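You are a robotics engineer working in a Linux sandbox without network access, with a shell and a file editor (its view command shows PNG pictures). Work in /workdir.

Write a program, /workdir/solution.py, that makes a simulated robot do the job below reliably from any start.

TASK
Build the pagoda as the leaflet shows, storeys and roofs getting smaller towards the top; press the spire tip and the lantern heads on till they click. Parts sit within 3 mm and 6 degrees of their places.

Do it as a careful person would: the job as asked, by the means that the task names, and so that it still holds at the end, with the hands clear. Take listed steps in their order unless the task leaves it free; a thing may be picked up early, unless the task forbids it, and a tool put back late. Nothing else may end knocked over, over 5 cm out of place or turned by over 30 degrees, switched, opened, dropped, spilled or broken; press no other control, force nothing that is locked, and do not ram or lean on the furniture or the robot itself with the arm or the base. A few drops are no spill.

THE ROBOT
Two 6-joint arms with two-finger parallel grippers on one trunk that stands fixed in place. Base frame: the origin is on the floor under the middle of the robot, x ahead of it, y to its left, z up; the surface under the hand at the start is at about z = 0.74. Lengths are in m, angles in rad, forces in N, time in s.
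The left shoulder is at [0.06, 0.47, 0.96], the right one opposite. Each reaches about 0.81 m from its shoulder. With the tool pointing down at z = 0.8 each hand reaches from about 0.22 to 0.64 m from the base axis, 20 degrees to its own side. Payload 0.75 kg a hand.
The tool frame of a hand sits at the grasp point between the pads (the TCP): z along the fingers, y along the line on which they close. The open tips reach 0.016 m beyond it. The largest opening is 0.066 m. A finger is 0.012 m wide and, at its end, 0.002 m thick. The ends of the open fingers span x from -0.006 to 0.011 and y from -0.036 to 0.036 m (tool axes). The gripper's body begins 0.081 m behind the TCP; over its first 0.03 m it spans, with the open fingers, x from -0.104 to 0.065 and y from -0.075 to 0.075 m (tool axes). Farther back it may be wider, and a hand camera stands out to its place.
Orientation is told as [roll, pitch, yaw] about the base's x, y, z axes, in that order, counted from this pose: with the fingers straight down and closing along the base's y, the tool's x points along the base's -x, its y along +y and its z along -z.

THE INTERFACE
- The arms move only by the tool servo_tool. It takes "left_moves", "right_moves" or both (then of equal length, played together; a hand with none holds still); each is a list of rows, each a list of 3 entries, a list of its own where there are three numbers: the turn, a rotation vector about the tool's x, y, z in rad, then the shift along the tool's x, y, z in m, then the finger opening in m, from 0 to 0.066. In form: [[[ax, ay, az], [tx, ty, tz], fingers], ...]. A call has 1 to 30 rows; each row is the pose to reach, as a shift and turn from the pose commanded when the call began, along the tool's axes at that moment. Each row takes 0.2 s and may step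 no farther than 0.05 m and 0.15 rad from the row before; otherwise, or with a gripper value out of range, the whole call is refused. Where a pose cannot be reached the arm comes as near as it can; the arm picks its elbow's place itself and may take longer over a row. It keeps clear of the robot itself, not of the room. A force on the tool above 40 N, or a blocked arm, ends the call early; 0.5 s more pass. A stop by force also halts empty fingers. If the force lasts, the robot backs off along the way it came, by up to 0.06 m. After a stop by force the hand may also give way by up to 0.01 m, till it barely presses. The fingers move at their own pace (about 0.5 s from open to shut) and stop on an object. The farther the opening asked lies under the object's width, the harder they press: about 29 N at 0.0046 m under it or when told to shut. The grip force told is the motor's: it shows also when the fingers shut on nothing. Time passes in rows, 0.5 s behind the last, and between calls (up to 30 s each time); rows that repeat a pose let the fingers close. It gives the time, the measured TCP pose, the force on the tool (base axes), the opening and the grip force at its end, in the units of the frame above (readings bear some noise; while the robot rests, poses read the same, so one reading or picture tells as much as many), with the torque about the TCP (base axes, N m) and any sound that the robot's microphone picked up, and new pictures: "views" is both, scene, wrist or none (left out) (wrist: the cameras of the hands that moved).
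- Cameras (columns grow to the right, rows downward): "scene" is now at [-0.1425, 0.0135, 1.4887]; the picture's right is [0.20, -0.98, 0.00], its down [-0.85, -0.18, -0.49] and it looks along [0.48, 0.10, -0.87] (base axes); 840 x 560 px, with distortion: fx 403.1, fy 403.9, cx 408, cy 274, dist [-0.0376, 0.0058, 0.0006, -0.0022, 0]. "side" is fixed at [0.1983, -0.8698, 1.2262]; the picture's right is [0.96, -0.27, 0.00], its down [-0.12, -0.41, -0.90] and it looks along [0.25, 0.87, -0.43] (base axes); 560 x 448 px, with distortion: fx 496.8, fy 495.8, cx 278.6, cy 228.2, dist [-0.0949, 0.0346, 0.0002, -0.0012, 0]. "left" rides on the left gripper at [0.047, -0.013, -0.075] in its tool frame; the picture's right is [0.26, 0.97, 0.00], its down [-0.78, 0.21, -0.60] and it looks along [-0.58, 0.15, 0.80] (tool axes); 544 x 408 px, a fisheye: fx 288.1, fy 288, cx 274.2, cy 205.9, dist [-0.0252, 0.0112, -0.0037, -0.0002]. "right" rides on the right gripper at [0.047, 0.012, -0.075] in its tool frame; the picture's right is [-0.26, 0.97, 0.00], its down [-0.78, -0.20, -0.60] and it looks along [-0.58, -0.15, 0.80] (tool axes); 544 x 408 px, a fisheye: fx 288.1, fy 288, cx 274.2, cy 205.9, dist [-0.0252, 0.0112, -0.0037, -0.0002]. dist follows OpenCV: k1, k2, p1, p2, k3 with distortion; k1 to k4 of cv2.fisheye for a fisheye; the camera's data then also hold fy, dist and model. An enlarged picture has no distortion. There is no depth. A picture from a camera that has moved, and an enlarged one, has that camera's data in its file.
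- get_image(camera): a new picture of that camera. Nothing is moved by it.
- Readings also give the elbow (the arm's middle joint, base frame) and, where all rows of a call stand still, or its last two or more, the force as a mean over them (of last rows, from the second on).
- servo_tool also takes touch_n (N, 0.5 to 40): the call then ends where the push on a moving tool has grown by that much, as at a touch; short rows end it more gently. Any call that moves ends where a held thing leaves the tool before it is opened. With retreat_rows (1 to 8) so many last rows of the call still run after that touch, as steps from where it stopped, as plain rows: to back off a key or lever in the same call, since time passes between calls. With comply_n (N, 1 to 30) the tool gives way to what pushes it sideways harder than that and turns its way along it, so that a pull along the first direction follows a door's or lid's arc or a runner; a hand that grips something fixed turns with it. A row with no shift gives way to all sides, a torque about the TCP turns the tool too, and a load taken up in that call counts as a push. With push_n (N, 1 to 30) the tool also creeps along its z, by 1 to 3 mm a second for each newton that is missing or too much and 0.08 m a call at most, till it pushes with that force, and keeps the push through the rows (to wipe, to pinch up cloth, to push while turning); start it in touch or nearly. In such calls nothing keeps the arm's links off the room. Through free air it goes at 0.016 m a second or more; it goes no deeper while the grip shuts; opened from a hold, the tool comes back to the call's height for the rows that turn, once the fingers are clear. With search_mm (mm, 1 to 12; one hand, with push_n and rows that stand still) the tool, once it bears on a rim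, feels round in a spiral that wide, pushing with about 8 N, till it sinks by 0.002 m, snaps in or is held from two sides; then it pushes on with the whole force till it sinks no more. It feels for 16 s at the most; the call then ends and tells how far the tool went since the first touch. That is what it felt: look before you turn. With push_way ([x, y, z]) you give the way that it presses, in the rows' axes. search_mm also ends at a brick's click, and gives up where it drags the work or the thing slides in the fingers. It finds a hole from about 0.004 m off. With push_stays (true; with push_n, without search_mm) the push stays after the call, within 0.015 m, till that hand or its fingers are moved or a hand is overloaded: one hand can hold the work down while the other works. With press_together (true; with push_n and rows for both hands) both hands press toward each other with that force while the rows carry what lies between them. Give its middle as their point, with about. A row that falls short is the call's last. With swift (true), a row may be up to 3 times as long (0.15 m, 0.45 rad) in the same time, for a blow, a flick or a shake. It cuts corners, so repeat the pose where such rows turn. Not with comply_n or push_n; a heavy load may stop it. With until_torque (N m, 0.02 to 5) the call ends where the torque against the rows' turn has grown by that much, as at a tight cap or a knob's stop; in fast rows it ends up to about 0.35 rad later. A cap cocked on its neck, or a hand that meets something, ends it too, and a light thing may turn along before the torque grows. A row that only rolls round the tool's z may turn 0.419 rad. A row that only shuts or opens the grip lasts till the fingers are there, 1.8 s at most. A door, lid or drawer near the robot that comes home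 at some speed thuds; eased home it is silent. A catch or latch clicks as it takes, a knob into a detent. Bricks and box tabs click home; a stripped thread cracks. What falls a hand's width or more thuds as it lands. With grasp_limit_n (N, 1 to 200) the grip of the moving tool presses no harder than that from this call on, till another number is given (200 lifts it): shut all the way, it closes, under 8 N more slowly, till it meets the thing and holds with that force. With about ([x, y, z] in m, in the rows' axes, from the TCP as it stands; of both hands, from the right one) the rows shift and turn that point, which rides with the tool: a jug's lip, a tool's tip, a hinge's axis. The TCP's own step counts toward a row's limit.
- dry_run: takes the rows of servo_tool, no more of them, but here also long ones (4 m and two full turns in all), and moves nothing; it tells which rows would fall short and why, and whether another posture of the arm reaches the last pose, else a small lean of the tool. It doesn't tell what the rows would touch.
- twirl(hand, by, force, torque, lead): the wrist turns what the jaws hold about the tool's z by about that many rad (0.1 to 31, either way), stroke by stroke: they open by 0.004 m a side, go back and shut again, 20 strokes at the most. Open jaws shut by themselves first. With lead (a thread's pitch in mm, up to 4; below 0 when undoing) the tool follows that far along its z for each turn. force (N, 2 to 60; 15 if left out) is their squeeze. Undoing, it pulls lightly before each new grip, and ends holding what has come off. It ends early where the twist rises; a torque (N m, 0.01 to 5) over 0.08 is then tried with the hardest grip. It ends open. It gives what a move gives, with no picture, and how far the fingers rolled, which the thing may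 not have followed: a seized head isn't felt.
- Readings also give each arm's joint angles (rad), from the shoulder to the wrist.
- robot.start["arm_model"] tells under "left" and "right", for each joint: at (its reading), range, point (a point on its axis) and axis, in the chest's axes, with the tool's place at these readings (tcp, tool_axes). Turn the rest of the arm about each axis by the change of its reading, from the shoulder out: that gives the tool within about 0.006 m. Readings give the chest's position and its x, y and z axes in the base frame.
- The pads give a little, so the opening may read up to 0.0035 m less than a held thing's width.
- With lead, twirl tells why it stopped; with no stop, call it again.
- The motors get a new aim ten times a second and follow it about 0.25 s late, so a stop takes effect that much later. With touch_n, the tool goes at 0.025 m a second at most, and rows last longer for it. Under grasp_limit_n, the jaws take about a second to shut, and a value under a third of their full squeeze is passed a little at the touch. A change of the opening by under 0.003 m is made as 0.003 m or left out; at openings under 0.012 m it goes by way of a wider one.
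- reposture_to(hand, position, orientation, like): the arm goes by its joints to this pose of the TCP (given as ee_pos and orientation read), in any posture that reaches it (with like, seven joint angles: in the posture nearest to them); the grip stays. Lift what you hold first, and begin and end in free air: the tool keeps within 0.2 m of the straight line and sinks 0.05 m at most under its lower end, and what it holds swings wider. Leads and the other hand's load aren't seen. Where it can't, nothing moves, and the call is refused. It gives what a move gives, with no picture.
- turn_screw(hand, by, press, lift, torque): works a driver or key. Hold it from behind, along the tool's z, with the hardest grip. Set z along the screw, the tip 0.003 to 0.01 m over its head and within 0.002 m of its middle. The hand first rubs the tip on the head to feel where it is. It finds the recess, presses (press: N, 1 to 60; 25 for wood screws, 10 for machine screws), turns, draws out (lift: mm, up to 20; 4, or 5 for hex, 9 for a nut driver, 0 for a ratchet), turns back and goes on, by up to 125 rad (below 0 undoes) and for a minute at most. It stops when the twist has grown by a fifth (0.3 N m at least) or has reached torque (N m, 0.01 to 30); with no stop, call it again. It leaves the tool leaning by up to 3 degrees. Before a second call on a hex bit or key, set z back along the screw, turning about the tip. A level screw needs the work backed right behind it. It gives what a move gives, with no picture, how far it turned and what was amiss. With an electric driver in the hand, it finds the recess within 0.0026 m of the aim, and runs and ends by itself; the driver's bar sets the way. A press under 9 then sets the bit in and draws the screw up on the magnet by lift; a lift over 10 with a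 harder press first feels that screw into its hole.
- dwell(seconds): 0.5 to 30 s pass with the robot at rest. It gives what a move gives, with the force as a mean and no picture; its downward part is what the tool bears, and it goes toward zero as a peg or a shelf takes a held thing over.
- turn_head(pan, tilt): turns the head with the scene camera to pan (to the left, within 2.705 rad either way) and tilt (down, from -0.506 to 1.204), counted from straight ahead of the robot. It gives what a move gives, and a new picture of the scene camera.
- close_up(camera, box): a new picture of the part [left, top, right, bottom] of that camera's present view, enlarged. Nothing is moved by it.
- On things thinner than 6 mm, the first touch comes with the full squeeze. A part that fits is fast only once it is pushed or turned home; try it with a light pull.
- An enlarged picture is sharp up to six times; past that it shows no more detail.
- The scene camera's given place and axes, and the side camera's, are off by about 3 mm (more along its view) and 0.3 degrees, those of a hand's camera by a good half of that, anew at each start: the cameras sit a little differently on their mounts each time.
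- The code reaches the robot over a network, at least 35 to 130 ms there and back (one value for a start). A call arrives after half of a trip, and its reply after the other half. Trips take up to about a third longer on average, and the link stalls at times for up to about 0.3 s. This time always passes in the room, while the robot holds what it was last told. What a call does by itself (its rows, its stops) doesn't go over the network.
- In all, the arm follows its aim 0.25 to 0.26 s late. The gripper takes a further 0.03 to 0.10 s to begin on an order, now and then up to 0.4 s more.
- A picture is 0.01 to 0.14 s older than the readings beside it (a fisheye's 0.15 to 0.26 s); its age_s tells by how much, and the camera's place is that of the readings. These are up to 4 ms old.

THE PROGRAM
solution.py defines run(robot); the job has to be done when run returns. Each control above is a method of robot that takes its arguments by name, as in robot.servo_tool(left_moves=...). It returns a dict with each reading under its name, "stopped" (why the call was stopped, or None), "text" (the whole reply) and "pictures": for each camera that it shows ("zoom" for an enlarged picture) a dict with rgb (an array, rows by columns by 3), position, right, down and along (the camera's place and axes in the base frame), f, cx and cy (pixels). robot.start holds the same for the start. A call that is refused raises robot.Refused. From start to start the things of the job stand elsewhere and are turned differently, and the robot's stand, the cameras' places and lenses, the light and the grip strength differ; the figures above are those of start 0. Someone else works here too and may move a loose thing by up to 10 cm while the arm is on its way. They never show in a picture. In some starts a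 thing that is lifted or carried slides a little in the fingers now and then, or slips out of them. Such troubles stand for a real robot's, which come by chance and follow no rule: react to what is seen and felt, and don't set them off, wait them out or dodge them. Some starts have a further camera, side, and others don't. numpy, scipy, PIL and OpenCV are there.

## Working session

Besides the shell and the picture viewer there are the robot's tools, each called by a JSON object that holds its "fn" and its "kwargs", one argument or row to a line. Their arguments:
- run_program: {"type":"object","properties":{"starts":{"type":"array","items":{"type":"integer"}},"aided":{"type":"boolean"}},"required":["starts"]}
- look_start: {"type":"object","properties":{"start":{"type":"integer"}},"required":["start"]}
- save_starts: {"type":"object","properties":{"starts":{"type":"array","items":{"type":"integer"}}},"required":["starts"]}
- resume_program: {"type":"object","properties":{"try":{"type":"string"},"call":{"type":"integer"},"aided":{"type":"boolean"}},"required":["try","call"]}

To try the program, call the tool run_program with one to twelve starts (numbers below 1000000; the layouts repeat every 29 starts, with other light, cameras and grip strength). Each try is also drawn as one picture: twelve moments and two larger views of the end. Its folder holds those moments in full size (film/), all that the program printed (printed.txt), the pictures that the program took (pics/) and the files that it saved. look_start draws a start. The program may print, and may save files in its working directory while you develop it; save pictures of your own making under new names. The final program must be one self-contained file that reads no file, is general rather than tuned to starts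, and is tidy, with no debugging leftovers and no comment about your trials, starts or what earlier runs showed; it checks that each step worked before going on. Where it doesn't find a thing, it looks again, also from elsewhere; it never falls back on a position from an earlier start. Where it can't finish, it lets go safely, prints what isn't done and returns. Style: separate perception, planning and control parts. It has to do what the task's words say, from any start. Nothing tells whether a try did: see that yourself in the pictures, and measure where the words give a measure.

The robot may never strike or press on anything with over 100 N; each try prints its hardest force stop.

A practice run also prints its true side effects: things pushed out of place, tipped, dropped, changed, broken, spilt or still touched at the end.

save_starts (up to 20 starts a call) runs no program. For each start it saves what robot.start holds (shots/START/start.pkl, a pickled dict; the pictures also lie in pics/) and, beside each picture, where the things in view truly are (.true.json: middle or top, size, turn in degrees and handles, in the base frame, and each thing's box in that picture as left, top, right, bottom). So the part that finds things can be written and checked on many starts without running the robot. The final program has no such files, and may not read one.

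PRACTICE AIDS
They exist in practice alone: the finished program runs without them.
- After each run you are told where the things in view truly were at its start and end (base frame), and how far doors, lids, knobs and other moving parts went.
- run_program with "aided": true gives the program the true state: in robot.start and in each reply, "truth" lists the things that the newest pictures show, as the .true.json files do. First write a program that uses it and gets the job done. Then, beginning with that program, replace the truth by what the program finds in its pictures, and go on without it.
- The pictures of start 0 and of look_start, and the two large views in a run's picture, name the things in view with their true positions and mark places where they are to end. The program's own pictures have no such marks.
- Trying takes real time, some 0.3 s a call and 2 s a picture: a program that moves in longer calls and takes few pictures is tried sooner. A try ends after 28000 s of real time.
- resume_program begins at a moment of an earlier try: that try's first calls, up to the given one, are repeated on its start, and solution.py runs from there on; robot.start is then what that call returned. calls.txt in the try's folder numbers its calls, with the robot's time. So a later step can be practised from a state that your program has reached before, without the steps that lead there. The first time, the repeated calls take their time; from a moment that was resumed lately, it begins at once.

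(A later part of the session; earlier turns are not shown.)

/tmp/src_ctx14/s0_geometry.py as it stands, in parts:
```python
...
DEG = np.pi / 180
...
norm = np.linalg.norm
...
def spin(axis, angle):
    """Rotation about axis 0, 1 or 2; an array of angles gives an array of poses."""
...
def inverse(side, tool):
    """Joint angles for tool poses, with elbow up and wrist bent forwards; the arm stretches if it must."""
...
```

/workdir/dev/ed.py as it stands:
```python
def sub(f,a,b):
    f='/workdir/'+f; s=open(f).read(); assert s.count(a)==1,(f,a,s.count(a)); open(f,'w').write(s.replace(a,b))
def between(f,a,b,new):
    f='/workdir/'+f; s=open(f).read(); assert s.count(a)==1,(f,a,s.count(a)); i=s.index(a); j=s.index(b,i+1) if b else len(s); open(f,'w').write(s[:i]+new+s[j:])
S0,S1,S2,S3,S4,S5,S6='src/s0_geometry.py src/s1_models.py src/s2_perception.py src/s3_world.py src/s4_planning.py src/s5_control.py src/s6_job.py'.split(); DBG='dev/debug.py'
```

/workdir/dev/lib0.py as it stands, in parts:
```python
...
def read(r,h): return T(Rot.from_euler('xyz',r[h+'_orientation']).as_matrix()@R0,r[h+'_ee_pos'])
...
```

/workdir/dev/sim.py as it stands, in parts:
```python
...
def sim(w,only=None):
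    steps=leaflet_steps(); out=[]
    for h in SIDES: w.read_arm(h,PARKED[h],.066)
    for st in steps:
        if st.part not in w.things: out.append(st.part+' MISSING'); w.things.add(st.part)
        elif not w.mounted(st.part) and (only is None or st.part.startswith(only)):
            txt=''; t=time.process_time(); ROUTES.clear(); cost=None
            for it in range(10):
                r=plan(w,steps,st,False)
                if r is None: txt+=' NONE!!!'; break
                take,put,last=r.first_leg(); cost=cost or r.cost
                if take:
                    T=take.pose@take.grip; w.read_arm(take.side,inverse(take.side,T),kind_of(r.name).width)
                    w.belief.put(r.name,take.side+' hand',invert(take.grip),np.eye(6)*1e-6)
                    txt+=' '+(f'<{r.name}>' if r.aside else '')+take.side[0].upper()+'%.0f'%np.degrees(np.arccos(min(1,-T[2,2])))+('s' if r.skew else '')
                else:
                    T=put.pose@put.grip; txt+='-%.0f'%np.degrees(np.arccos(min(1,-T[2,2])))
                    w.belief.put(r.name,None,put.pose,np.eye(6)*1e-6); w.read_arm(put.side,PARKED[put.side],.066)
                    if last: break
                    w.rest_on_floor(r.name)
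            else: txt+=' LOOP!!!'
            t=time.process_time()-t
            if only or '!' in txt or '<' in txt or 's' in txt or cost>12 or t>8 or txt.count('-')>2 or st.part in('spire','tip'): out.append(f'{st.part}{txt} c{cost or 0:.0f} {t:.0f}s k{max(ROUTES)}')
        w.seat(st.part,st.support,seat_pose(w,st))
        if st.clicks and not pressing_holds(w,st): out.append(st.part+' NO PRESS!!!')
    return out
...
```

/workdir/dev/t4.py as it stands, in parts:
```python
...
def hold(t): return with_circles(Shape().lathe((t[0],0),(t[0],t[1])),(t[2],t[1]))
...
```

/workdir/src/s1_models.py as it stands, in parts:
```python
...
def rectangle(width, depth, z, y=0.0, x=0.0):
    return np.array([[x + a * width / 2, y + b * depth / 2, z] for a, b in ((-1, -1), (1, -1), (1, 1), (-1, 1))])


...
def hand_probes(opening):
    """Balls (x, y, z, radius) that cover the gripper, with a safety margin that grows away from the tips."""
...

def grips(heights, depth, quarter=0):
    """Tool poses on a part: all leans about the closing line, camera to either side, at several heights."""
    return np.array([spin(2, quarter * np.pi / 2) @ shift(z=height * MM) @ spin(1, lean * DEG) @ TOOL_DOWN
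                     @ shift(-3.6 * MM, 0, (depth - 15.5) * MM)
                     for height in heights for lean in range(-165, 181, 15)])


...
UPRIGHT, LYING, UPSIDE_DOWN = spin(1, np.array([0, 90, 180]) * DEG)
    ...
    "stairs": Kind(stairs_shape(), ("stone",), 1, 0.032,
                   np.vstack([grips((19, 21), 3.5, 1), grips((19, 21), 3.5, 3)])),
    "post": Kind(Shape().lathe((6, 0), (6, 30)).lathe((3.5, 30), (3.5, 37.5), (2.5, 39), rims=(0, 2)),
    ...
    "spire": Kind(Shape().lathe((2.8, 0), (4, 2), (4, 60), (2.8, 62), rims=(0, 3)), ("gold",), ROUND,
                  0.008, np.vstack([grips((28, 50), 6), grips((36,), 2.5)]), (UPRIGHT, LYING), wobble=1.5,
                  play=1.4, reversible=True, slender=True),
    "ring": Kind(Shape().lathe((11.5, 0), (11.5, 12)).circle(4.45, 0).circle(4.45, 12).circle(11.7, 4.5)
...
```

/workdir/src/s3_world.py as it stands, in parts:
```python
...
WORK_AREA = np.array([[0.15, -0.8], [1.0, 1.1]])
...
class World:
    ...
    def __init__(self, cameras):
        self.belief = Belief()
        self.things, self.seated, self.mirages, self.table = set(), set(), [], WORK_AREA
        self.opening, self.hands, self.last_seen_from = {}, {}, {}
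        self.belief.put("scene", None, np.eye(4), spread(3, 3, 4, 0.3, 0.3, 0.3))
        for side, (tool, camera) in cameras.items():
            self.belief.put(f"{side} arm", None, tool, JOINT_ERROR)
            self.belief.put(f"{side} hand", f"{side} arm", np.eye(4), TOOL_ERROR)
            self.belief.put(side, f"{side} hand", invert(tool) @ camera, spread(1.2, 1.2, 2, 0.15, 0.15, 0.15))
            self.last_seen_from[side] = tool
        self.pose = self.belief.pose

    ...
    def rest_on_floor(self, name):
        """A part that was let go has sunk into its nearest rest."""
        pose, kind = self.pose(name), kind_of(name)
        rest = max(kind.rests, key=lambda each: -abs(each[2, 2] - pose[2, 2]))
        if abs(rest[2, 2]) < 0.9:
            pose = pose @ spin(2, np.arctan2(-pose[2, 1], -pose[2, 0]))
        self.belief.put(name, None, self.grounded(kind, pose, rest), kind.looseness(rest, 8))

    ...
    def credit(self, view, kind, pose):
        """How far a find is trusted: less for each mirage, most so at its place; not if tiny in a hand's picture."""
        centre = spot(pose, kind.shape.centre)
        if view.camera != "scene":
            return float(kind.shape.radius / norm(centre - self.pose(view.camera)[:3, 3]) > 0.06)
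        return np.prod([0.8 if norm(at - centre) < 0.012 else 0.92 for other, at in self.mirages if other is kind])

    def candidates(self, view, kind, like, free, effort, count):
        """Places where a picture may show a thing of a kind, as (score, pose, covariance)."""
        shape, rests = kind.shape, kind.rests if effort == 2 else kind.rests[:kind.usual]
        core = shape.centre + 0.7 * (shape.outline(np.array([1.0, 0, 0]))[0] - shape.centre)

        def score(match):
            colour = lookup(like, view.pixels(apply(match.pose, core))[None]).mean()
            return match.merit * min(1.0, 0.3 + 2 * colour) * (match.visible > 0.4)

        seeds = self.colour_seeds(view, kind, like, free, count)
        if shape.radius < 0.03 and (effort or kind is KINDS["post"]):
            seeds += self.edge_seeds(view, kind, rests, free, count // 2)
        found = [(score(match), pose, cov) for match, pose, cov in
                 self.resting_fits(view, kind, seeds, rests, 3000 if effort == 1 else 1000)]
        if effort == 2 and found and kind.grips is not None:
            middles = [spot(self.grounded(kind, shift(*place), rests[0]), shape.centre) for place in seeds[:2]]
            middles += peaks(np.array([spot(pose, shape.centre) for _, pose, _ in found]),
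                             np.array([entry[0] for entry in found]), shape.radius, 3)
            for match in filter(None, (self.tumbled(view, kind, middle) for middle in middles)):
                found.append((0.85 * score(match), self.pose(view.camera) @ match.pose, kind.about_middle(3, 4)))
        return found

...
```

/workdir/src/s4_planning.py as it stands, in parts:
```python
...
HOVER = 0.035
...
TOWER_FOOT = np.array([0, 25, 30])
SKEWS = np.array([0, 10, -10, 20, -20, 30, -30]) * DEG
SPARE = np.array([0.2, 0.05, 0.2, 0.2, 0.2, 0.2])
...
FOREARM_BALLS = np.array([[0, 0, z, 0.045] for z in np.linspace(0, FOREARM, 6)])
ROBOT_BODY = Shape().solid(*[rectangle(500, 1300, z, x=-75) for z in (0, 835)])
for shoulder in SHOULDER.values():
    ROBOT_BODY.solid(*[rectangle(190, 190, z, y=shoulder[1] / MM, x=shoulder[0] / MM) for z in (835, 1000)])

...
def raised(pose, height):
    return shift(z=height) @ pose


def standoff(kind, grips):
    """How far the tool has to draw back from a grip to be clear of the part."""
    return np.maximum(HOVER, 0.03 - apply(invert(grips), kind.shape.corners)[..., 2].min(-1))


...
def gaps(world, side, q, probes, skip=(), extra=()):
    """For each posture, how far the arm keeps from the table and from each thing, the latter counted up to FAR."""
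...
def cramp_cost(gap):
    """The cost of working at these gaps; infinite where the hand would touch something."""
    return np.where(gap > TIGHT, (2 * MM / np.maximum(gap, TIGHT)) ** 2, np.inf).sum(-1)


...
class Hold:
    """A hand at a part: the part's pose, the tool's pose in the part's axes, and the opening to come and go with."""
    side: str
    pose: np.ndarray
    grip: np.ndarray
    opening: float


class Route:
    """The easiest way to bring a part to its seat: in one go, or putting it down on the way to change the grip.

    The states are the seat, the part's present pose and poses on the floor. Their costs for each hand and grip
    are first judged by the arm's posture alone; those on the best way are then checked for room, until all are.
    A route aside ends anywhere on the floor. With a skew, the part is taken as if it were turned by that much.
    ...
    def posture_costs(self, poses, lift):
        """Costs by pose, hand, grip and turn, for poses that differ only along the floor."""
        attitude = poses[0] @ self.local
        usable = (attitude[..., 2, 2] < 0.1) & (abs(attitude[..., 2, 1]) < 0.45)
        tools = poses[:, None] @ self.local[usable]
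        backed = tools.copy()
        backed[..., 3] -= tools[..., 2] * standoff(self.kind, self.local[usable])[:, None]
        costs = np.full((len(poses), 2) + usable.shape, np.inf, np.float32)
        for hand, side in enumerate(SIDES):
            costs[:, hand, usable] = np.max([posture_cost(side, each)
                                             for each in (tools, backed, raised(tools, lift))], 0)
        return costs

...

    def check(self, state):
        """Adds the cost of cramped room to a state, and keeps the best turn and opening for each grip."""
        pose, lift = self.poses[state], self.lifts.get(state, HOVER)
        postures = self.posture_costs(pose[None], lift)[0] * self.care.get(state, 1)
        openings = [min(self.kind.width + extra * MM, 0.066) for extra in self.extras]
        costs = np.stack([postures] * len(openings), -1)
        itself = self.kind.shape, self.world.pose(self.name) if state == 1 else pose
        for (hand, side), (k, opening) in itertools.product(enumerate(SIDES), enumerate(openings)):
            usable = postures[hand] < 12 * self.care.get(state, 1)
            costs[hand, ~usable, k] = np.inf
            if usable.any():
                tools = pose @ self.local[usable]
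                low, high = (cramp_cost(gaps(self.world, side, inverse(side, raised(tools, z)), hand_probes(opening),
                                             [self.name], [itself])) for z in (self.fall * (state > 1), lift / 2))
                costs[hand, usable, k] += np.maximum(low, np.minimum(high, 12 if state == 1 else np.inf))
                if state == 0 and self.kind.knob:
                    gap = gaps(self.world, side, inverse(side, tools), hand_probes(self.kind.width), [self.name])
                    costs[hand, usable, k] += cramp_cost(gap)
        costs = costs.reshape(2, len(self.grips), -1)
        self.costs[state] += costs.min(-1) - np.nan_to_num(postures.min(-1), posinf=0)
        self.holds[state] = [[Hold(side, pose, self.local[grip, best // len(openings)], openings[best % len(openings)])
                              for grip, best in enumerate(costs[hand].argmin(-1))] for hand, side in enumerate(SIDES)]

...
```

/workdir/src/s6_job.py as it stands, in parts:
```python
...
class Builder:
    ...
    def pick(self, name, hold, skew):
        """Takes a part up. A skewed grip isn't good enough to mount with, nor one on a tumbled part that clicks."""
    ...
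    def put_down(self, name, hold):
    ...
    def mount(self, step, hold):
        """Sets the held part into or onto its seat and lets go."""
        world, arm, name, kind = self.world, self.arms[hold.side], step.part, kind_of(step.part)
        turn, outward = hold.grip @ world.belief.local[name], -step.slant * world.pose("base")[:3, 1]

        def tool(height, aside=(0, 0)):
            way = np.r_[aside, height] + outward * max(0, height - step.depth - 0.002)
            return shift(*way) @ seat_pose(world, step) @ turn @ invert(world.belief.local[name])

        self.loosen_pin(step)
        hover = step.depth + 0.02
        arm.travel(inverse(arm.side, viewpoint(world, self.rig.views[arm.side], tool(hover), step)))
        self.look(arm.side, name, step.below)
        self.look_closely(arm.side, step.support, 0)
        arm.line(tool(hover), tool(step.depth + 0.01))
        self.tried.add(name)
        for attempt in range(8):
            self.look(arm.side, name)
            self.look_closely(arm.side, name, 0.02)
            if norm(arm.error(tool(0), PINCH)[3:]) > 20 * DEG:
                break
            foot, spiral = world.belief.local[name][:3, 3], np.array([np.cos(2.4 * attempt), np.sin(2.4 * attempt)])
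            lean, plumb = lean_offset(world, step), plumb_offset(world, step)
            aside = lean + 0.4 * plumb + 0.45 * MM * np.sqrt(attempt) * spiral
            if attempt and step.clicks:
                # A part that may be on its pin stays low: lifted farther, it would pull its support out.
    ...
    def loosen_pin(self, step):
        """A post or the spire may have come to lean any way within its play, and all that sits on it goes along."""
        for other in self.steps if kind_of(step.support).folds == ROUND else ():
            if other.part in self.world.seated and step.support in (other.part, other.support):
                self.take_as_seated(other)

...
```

```bash
cd /workdir && cat > /tmp/e.py <<'E'
exec(open('/workdir/dev/ed.py').read())
sub(S4,'''rectangle(500, 1300, z, x=-75) for z in (0, 835)])''','''rectangle(500, 1300, z, x=-66) for z in (0, 842)])''')
sub(S4,'''rectangle(190, 190, z, y=shoulder''','''rectangle(205, 205, z, y=shoulder''')
between(S4,'''                tools = pose @ self.local[usable]
                low, high''','''        costs = costs.reshape(2, len(self.grips), -1)''','''                costs[hand, usable, k] += self.room_cost(state, side, self.local[usable], opening)
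''')
sub(S4,'''        itself = self.kind.shape, self.world.pose(self.name) if state == 1 else pose
''','')
sub(S4,'''    def check(self, state):''','''    def room_cost(self, state, side, grips, opening):
        """How cramped a hand is as it comes to a state, grips and lifts; more where a like hold has failed."""
        world, tools = self.world, self.poses[state] @ grips
        itself = self.kind.shape, world.pose(self.name) if state == 1 else self.poses[state]

        def cramp(poses, width=opening, extra=(itself,)):
            return cramp_cost(gaps(world, side, inverse(side, poses), hand_probes(width), [self.name], extra))

        lifted = cramp(raised(tools, self.lifts.get(state, HOVER) / 2))
        cost = np.max([cramp(backed(tools, standoff(self.kind, grips))), cramp(raised(tools, self.fall * (state > 1))),
                       np.minimum(lifted, 12) if state == 1 else lifted], 0)
        if state == 0 and self.kind.knob:
            cost += cramp(tools, self.kind.width, ())
        return cost + sum(2 * hold.resembles(side, tools) for hold in world.failed_holds)

    def check(self, state):''')
sub(S4,'''    opening: float


class Route''','''    opening: float

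    def resembles(self, side, tools):
        off = tools - self.pose @ self.grip
        return (side == self.side) & (norm(off[:, :3, 3], axis=1) < 0.015) & (norm(off[:, :3, :3], axis=(1, 2)) < 0.5)


class Route''')
sub(S4,'''        backed = tools.copy()
        backed[..., 3] -= tools[..., 2] * standoff(self.kind, self.local[usable])[:, None]
''','''        clear = backed(tools, standoff(self.kind, self.local[usable]))
''')
sub(S4,'(tools, backed, raised(tools, lift))','(tools, clear, raised(tools, lift))')
sub(S4,'''def standoff(''','''def backed(tools, distances):
    moved = tools.copy()
    moved[..., 3] -= tools[..., 2] * distances[:, None]
    return moved


def standoff(''')
sub(S3,'''        self.things, self.seated, self.mirages, self.table = set(), set(), [], WORK_AREA
''','''        self.things, self.seated, self.table = set(), set(), WORK_AREA
        self.mirages, self.failed_holds = [], []
''')
sub(S6,'''        if take:
            return self.pick(route.name, take, route.skew)
        return self.mount(route.step, put) if last else self.put_down(route.name, put)
''','''        if last and not take:
            return self.mount(route.step, put)
        try:
            return self.pick(route.name, take, route.skew) if take else self.put_down(route.name, put)
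        except Trouble:
            self.world.failed_holds.append(take or put)
            raise
''')
sub(S6,'''        self.tried.add(name)
        for attempt''','''        for attempt''')
sub(S6,'''        self.loosen_pin(step)
        hover =''','''        self.tried.add(name)
        self.loosen_pin(step)
        hover =''')
between(S3,'''        if view.camera != "scene":
            return float(''','''    def candidates''','''        here = [norm(place - centre) < 0.012 for other, place in self.mirages if other is kind]
        if view.camera == "scene":
            return 0.85 ** sum(here) * 0.92 ** min(len(here), 3)
        return 0.85 ** sum(here) * (kind.shape.radius / norm(centre - self.pose(view.camera)[:3, 3]) > 0.06)

''')
sub(S3,'''        rest = max(kind.rests, key=lambda each: -abs(each[2, 2] - pose[2, 2]))
        if abs(rest[2, 2]) < 0.9:
            pose = pose @ spin(2, np.arctan2(-pose[2, 1], -pose[2, 0]))
''','''        rest = max(kind.rests, key=lambda each: ((each @ kind.turns)[:, 2, :3] @ pose[2, :3]).max())
        if abs(rest[2, 2]) < 0.9:
            pose = pose @ spin(2, np.arctan2(pose[2, 1], pose[2, 0]) - np.arctan2(rest[2, 1], rest[2, 0]))
''')
sub(S1,'''                   np.vstack([grips((19, 21), 3.5, 1), grips((19, 21), 3.5, 3)])),''','''                   np.vstack([grips((19, 21), 3.5, 1), grips((19, 21), 3.5, 3)]),
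                   tuple(spin(0, np.array([0, -90, 90, 157.4]) * DEG))),''')
sub(S1,'''np.vstack([grips((28, 50), 6), grips((36,), 2.5)]), (UPRIGHT, LYING), wobble=1.5,
                  play=1.4,''','''np.vstack([grips((28, 50), 6), shallow_grips((14, 36, 50), 2.6)]), (UPRIGHT, LYING),
                  wobble=1.5, play=1.4,''')
sub(S1,'''def grips(heights, depth, quarter=0):''','''def grips(heights, depth, quarter=0, leans=range(-165, 181, 15)):''')
sub(S1,'''for height in heights for lean in range(-165, 181, 15)])
''','''for height in heights for lean in leans])


def shallow_grips(heights, beyond):
    """Grips for a thin part that lies: at any slant, the fingertips' corners reach only so far beyond its axis."""
    return np.vstack([grips(heights, (beyond - 5 * abs(np.sin(slant * DEG))) / np.cos(slant * DEG),
                            leans=(slant - 90, slant + 90)) for slant in range(-60, 61, 15)])
''')
sub(S4,'SKEWS = np.array([0, 10, -10, 20, -20, 30, -30]) * DEG','SKEWS = np.array([0, 10, -10, 20, -20, 30, -30, 45, -45, 60, -60]) * DEG')
E
python /tmp/e.py; awk 'length>120{print FILENAME": "FNR}' src/*; cat dev/sim.py; ls runs/038_start155/state4*.pkl
```

```text
# sim.py run/state ... : ideal execution of the plan
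__name__='x'
exec(open('/workdir/dev/ng.py').read())
np.seterr(all='ignore')
ROUTES=[]; _ri=Route.__init__
def ri(s,*a,**k): _ri(s,*a,**k); ROUTES.append(len(s.holds))
Route.__init__=ri
def sim(w,only=None):
    steps=leaflet_steps(); out=[]
    for h in SIDES: w.read_arm(h,PARKED[h],.066)
    for st in steps:
        if st.part not in w.things: out.append(st.part+' MISSING'); w.things.add(st.part)
        elif not w.mounted(st.part) and (only is None or st.part.startswith(only)):
            txt=''; t=time.process_time(); ROUTES.clear(); cost=None
            for it in range(10):
                r=plan(w,steps,st,False)
                if r is None: txt+=' NONE!!!'; break
                take,put,last=r.first_leg(); cost=cost or r.cost
                if take:
                    T=take.pose@take.grip; w.read_arm(take.side,inverse(take.side,T),kind_of(r.name).width)
                    w.belief.put(r.name,take.side+' hand',invert(take.grip),np.eye(6)*1e-6)
                    txt+=' '+(f'<{r.name}>' if r.aside else '')+take.side[0].upper()+'%.0f'%np.degrees(np.arccos(min(1,-T[2,2])))+('s' if r.skew else '')
                else:
                    T=put.pose@put.grip; txt+='-%.0f'%np.degrees(np.arccos(min(1,-T[2,2])))
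                    w.belief.put(r.name,None,put.pose,np.eye(6)*1e-6); w.read_arm(put.side,PARKED[put.side],.066)
                    if last: break
                    w.rest_on_floor(r.name)
            else: txt+=' LOOP!!!'
            t=time.process_time()-t
            if only or '!' in txt or '<' in txt or 's' in txt or cost>12 or t>8 or txt.count('-')>2 or st.part in('spire','tip'): out.append(f'{st.part}{txt} c{cost or 0:.0f} {t:.0f}s k{max(ROUTES)}')
        w.seat(st.part,st.support,seat_pose(w,st))
        if st.clicks and not pressing_holds(w,st): out.append(st.part+' NO PRESS!!!')
    return out
if len(sys.argv)>1 and sys.argv[0].endswith('sim.py'):
  for a in sys.argv[1:]:
    run,n=a.split(':'); print(int(run.split('start')[1])%29,'; '.join(sim(load_state(run,n))),flush=True)
runs/038_start155/state40.pkl
runs/038_start155/state411.pkl
runs/038_start155/state414.pkl
runs/038_start155/state417.pkl
runs/038_start155/state427.pkl
runs/038_start155/state43.pkl
runs/038_start155/state430.pkl
runs/038_start155/state433.pkl
runs/038_start155/state443.pkl
runs/038_start155/state446.pkl
runs/038_start155/state449.pkl
runs/038_start155/state45.pkl
runs/038_start155/state460.pkl
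runs/038_start155/state463.pkl
runs/038_start155/state466.pkl
runs/038_start155/state47.pkl
runs/038_start155/state476.pkl
runs/038_start155/state479.pkl
runs/038_start155/state482.pkl
runs/038_start155/state49.pkl
runs/038_start155/state492.pkl
runs/038_start155/state495.pkl
runs/038_start155/state498.pkl
```

```bash
cd /workdir && ls && wc -l src/* && cat mk.sh && cat dev/sim.py && cat dev/ng.py && ls runs 2>/dev/null | tail -50
```

```text
dev
mk.sh
pics
runs
shots
solution.py
src
start0
   119 src/s0_geometry.py
   322 src/s1_models.py
   333 src/s2_perception.py
   486 src/s3_world.py
   478 src/s4_planning.py
   239 src/s5_control.py
   462 src/s6_job.py
  2439 total
#!/bin/bash
# mk.sh final | mk.sh [settings]
cd /workdir; cat src/s[0-9]_*.py > solution.py
if [ "$1" != final ]; then cat dev/debug.py >> solution.py; echo "RESUME=None; SKIP=None; STOP_AT=None; MAX_RECOVER=25" >> solution.py; echo "$1" >> solution.py; fi
python -c "import ast;ast.parse(open('/workdir/solution.py').read())"
# sim.py run/state ... : ideal execution of the plan
__name__='x'
exec(open('/workdir/dev/ng.py').read())
np.seterr(all='ignore')
ROUTES=[]; _ri=Route.__init__
def ri(s,*a,**k): _ri(s,*a,**k); ROUTES.append(len(s.holds))
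Route.__init__=ri
def sim(w,only=None):
    steps=leaflet_steps(); out=[]
    for h in SIDES: w.read_arm(h,PARKED[h],.066)
    for st in steps:
        if st.part not in w.things: out.append(st.part+' MISSING'); w.things.add(st.part)
        elif not w.mounted(st.part) and (only is None or st.part.startswith(only)):
            txt=''; t=time.process_time(); ROUTES.clear(); cost=None
            for it in range(10):
                r=plan(w,steps,st,False)
                if r is None: txt+=' NONE!!!'; break
                take,put,last=r.first_leg(); cost=cost or r.cost
                if take:
                    T=take.pose@take.grip; w.read_arm(take.side,inverse(take.side,T),kind_of(r.name).width)
                    w.belief.put(r.name,take.side+' hand',invert(take.grip),np.eye(6)*1e-6)
                    txt+=' '+(f'<{r.name}>' if r.aside else '')+take.side[0].upper()+'%.0f'%np.degrees(np.arccos(min(1,-T[2,2])))+('s' if r.skew else '')
                else:
                    T=put.pose@put.grip; txt+='-%.0f'%np.degrees(np.arccos(min(1,-T[2,2])))
                    w.belief.put(r.name,None,put.pose,np.eye(6)*1e-6); w.read_arm(put.side,PARKED[put.side],.066)
                    if last: break
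                    w.rest_on_floor(r.name)
            else: txt+=' LOOP!!!'
            t=time.process_time()-t
            if only or '!' in txt or '<' in txt or 's' in txt or cost>12 or t>8 or txt.count('-')>2 or st.part in('spire','tip'): out.append(f'{st.part}{txt} c{cost or 0:.0f} {t:.0f}s k{max(ROUTES)}')
        w.seat(st.part,st.support,seat_pose(w,st))
        if st.clicks and not pressing_holds(w,st): out.append(st.part+' NO PRESS!!!')
    return out
if len(sys.argv)>1 and sys.argv[0].endswith('sim.py'):
  for a in sys.argv[1:]:
    run,n=a.split(':'); print(int(run.split('start')[1])%29,'; '.join(sim(load_state(run,n))),flush=True)
# ng.py run state part : why no grip
exec(open('/workdir/dev/common.py').read())
def load_state(run,n):
    snap,arms,views,more=pickle.load(open(glob.glob(f'/workdir/runs/{run}')[0]+f'/state{n}.pkl','rb'))
    w=parked_world(0); w.belief.__dict__,w.things,w.table,op,w.last_seen_from=snap
    for h in SIDES: w.opening[h]=op[h]; w.hands[h]=hand_shape(op[h])
    return w
if __name__=='__main__':
    w=load_state(sys.argv[1],sys.argv[2]); name=sys.argv[3].replace('_',' ')
    step=[s for s in leaflet_steps() if s.part==name][0]
    t=time.time(); r=Route(w,step); print('cost',r.cost,r.legs,time.time()-t)
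    P=w.pose(name); print(name,P[:3,3],np.degrees(np.arctan2(P[1,0],P[0,0])),'base',w.pose('base')[:3,3])
    for n in sorted(w.things):
        d=norm(w.pose(n)[:2,3]-P[:2,3])
        if d<.15: print('  near',n,d.round(3),w.pose(n)[:3,3],np.degrees(np.arctan2(w.pose(n)[1,0],w.pose(n)[0,0])).round())
    for st in (0,1):
        pose=r.poses[st]; lift=r.lifts.get(st,HOVER); pc=r.posture_costs(pose[None],lift)[0]
        print('state',st,'final',r.costs[st].min(1),'posture',pc.min((1,2)))
        names=['table']+[n for n in w.things if n!=name]+['self','body']
        for hand,side in enumerate(SIDES):
            idx=np.argsort(pc[hand].ravel())[:6]
            for i in idx:
                c=pc[hand].ravel()[i]
                if not np.isfinite(c): break
                T=pose@r.local.reshape(-1,4,4)[i]
                out=[]
                for o in (11,6):
                    g=gaps(w,side,inverse(side,T[None]),hand_probes(min(r.kind.width+o*MM,.066)),[name],[(r.kind.shape,pose)])[0]
                    out.append({n:round(x*1e3,1) for n,x in zip(names,g) if x<.004})
                print('   ',side,round(float(c),1),'lean',np.degrees(np.arccos(-T[2,2])).round(),inverse(side,T).round(2),out)
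031_start1
031_start12
031_start13
031_start15
031_start3
031_start4
031_start8
032_start4
033_start4
034_start29
034_start31
034_start32
034_start34
034_start42
034_start43
034_start45
034_start46
034_start47
034_start48
034_start49
034_start57
035_start60
035_start63
035_start72
035_start74
035_start78
035_start80
035_start86
036_start100
036_start101
036_start106
036_start108
036_start110
036_start111
036_start113
037_start102
037_start105
037_start130
037_start87
037_start90
037_start97
037_start99
038_start145
038_start150
038_start155
038_start160
038_start164
038_start168
038_start172
039_start0
```

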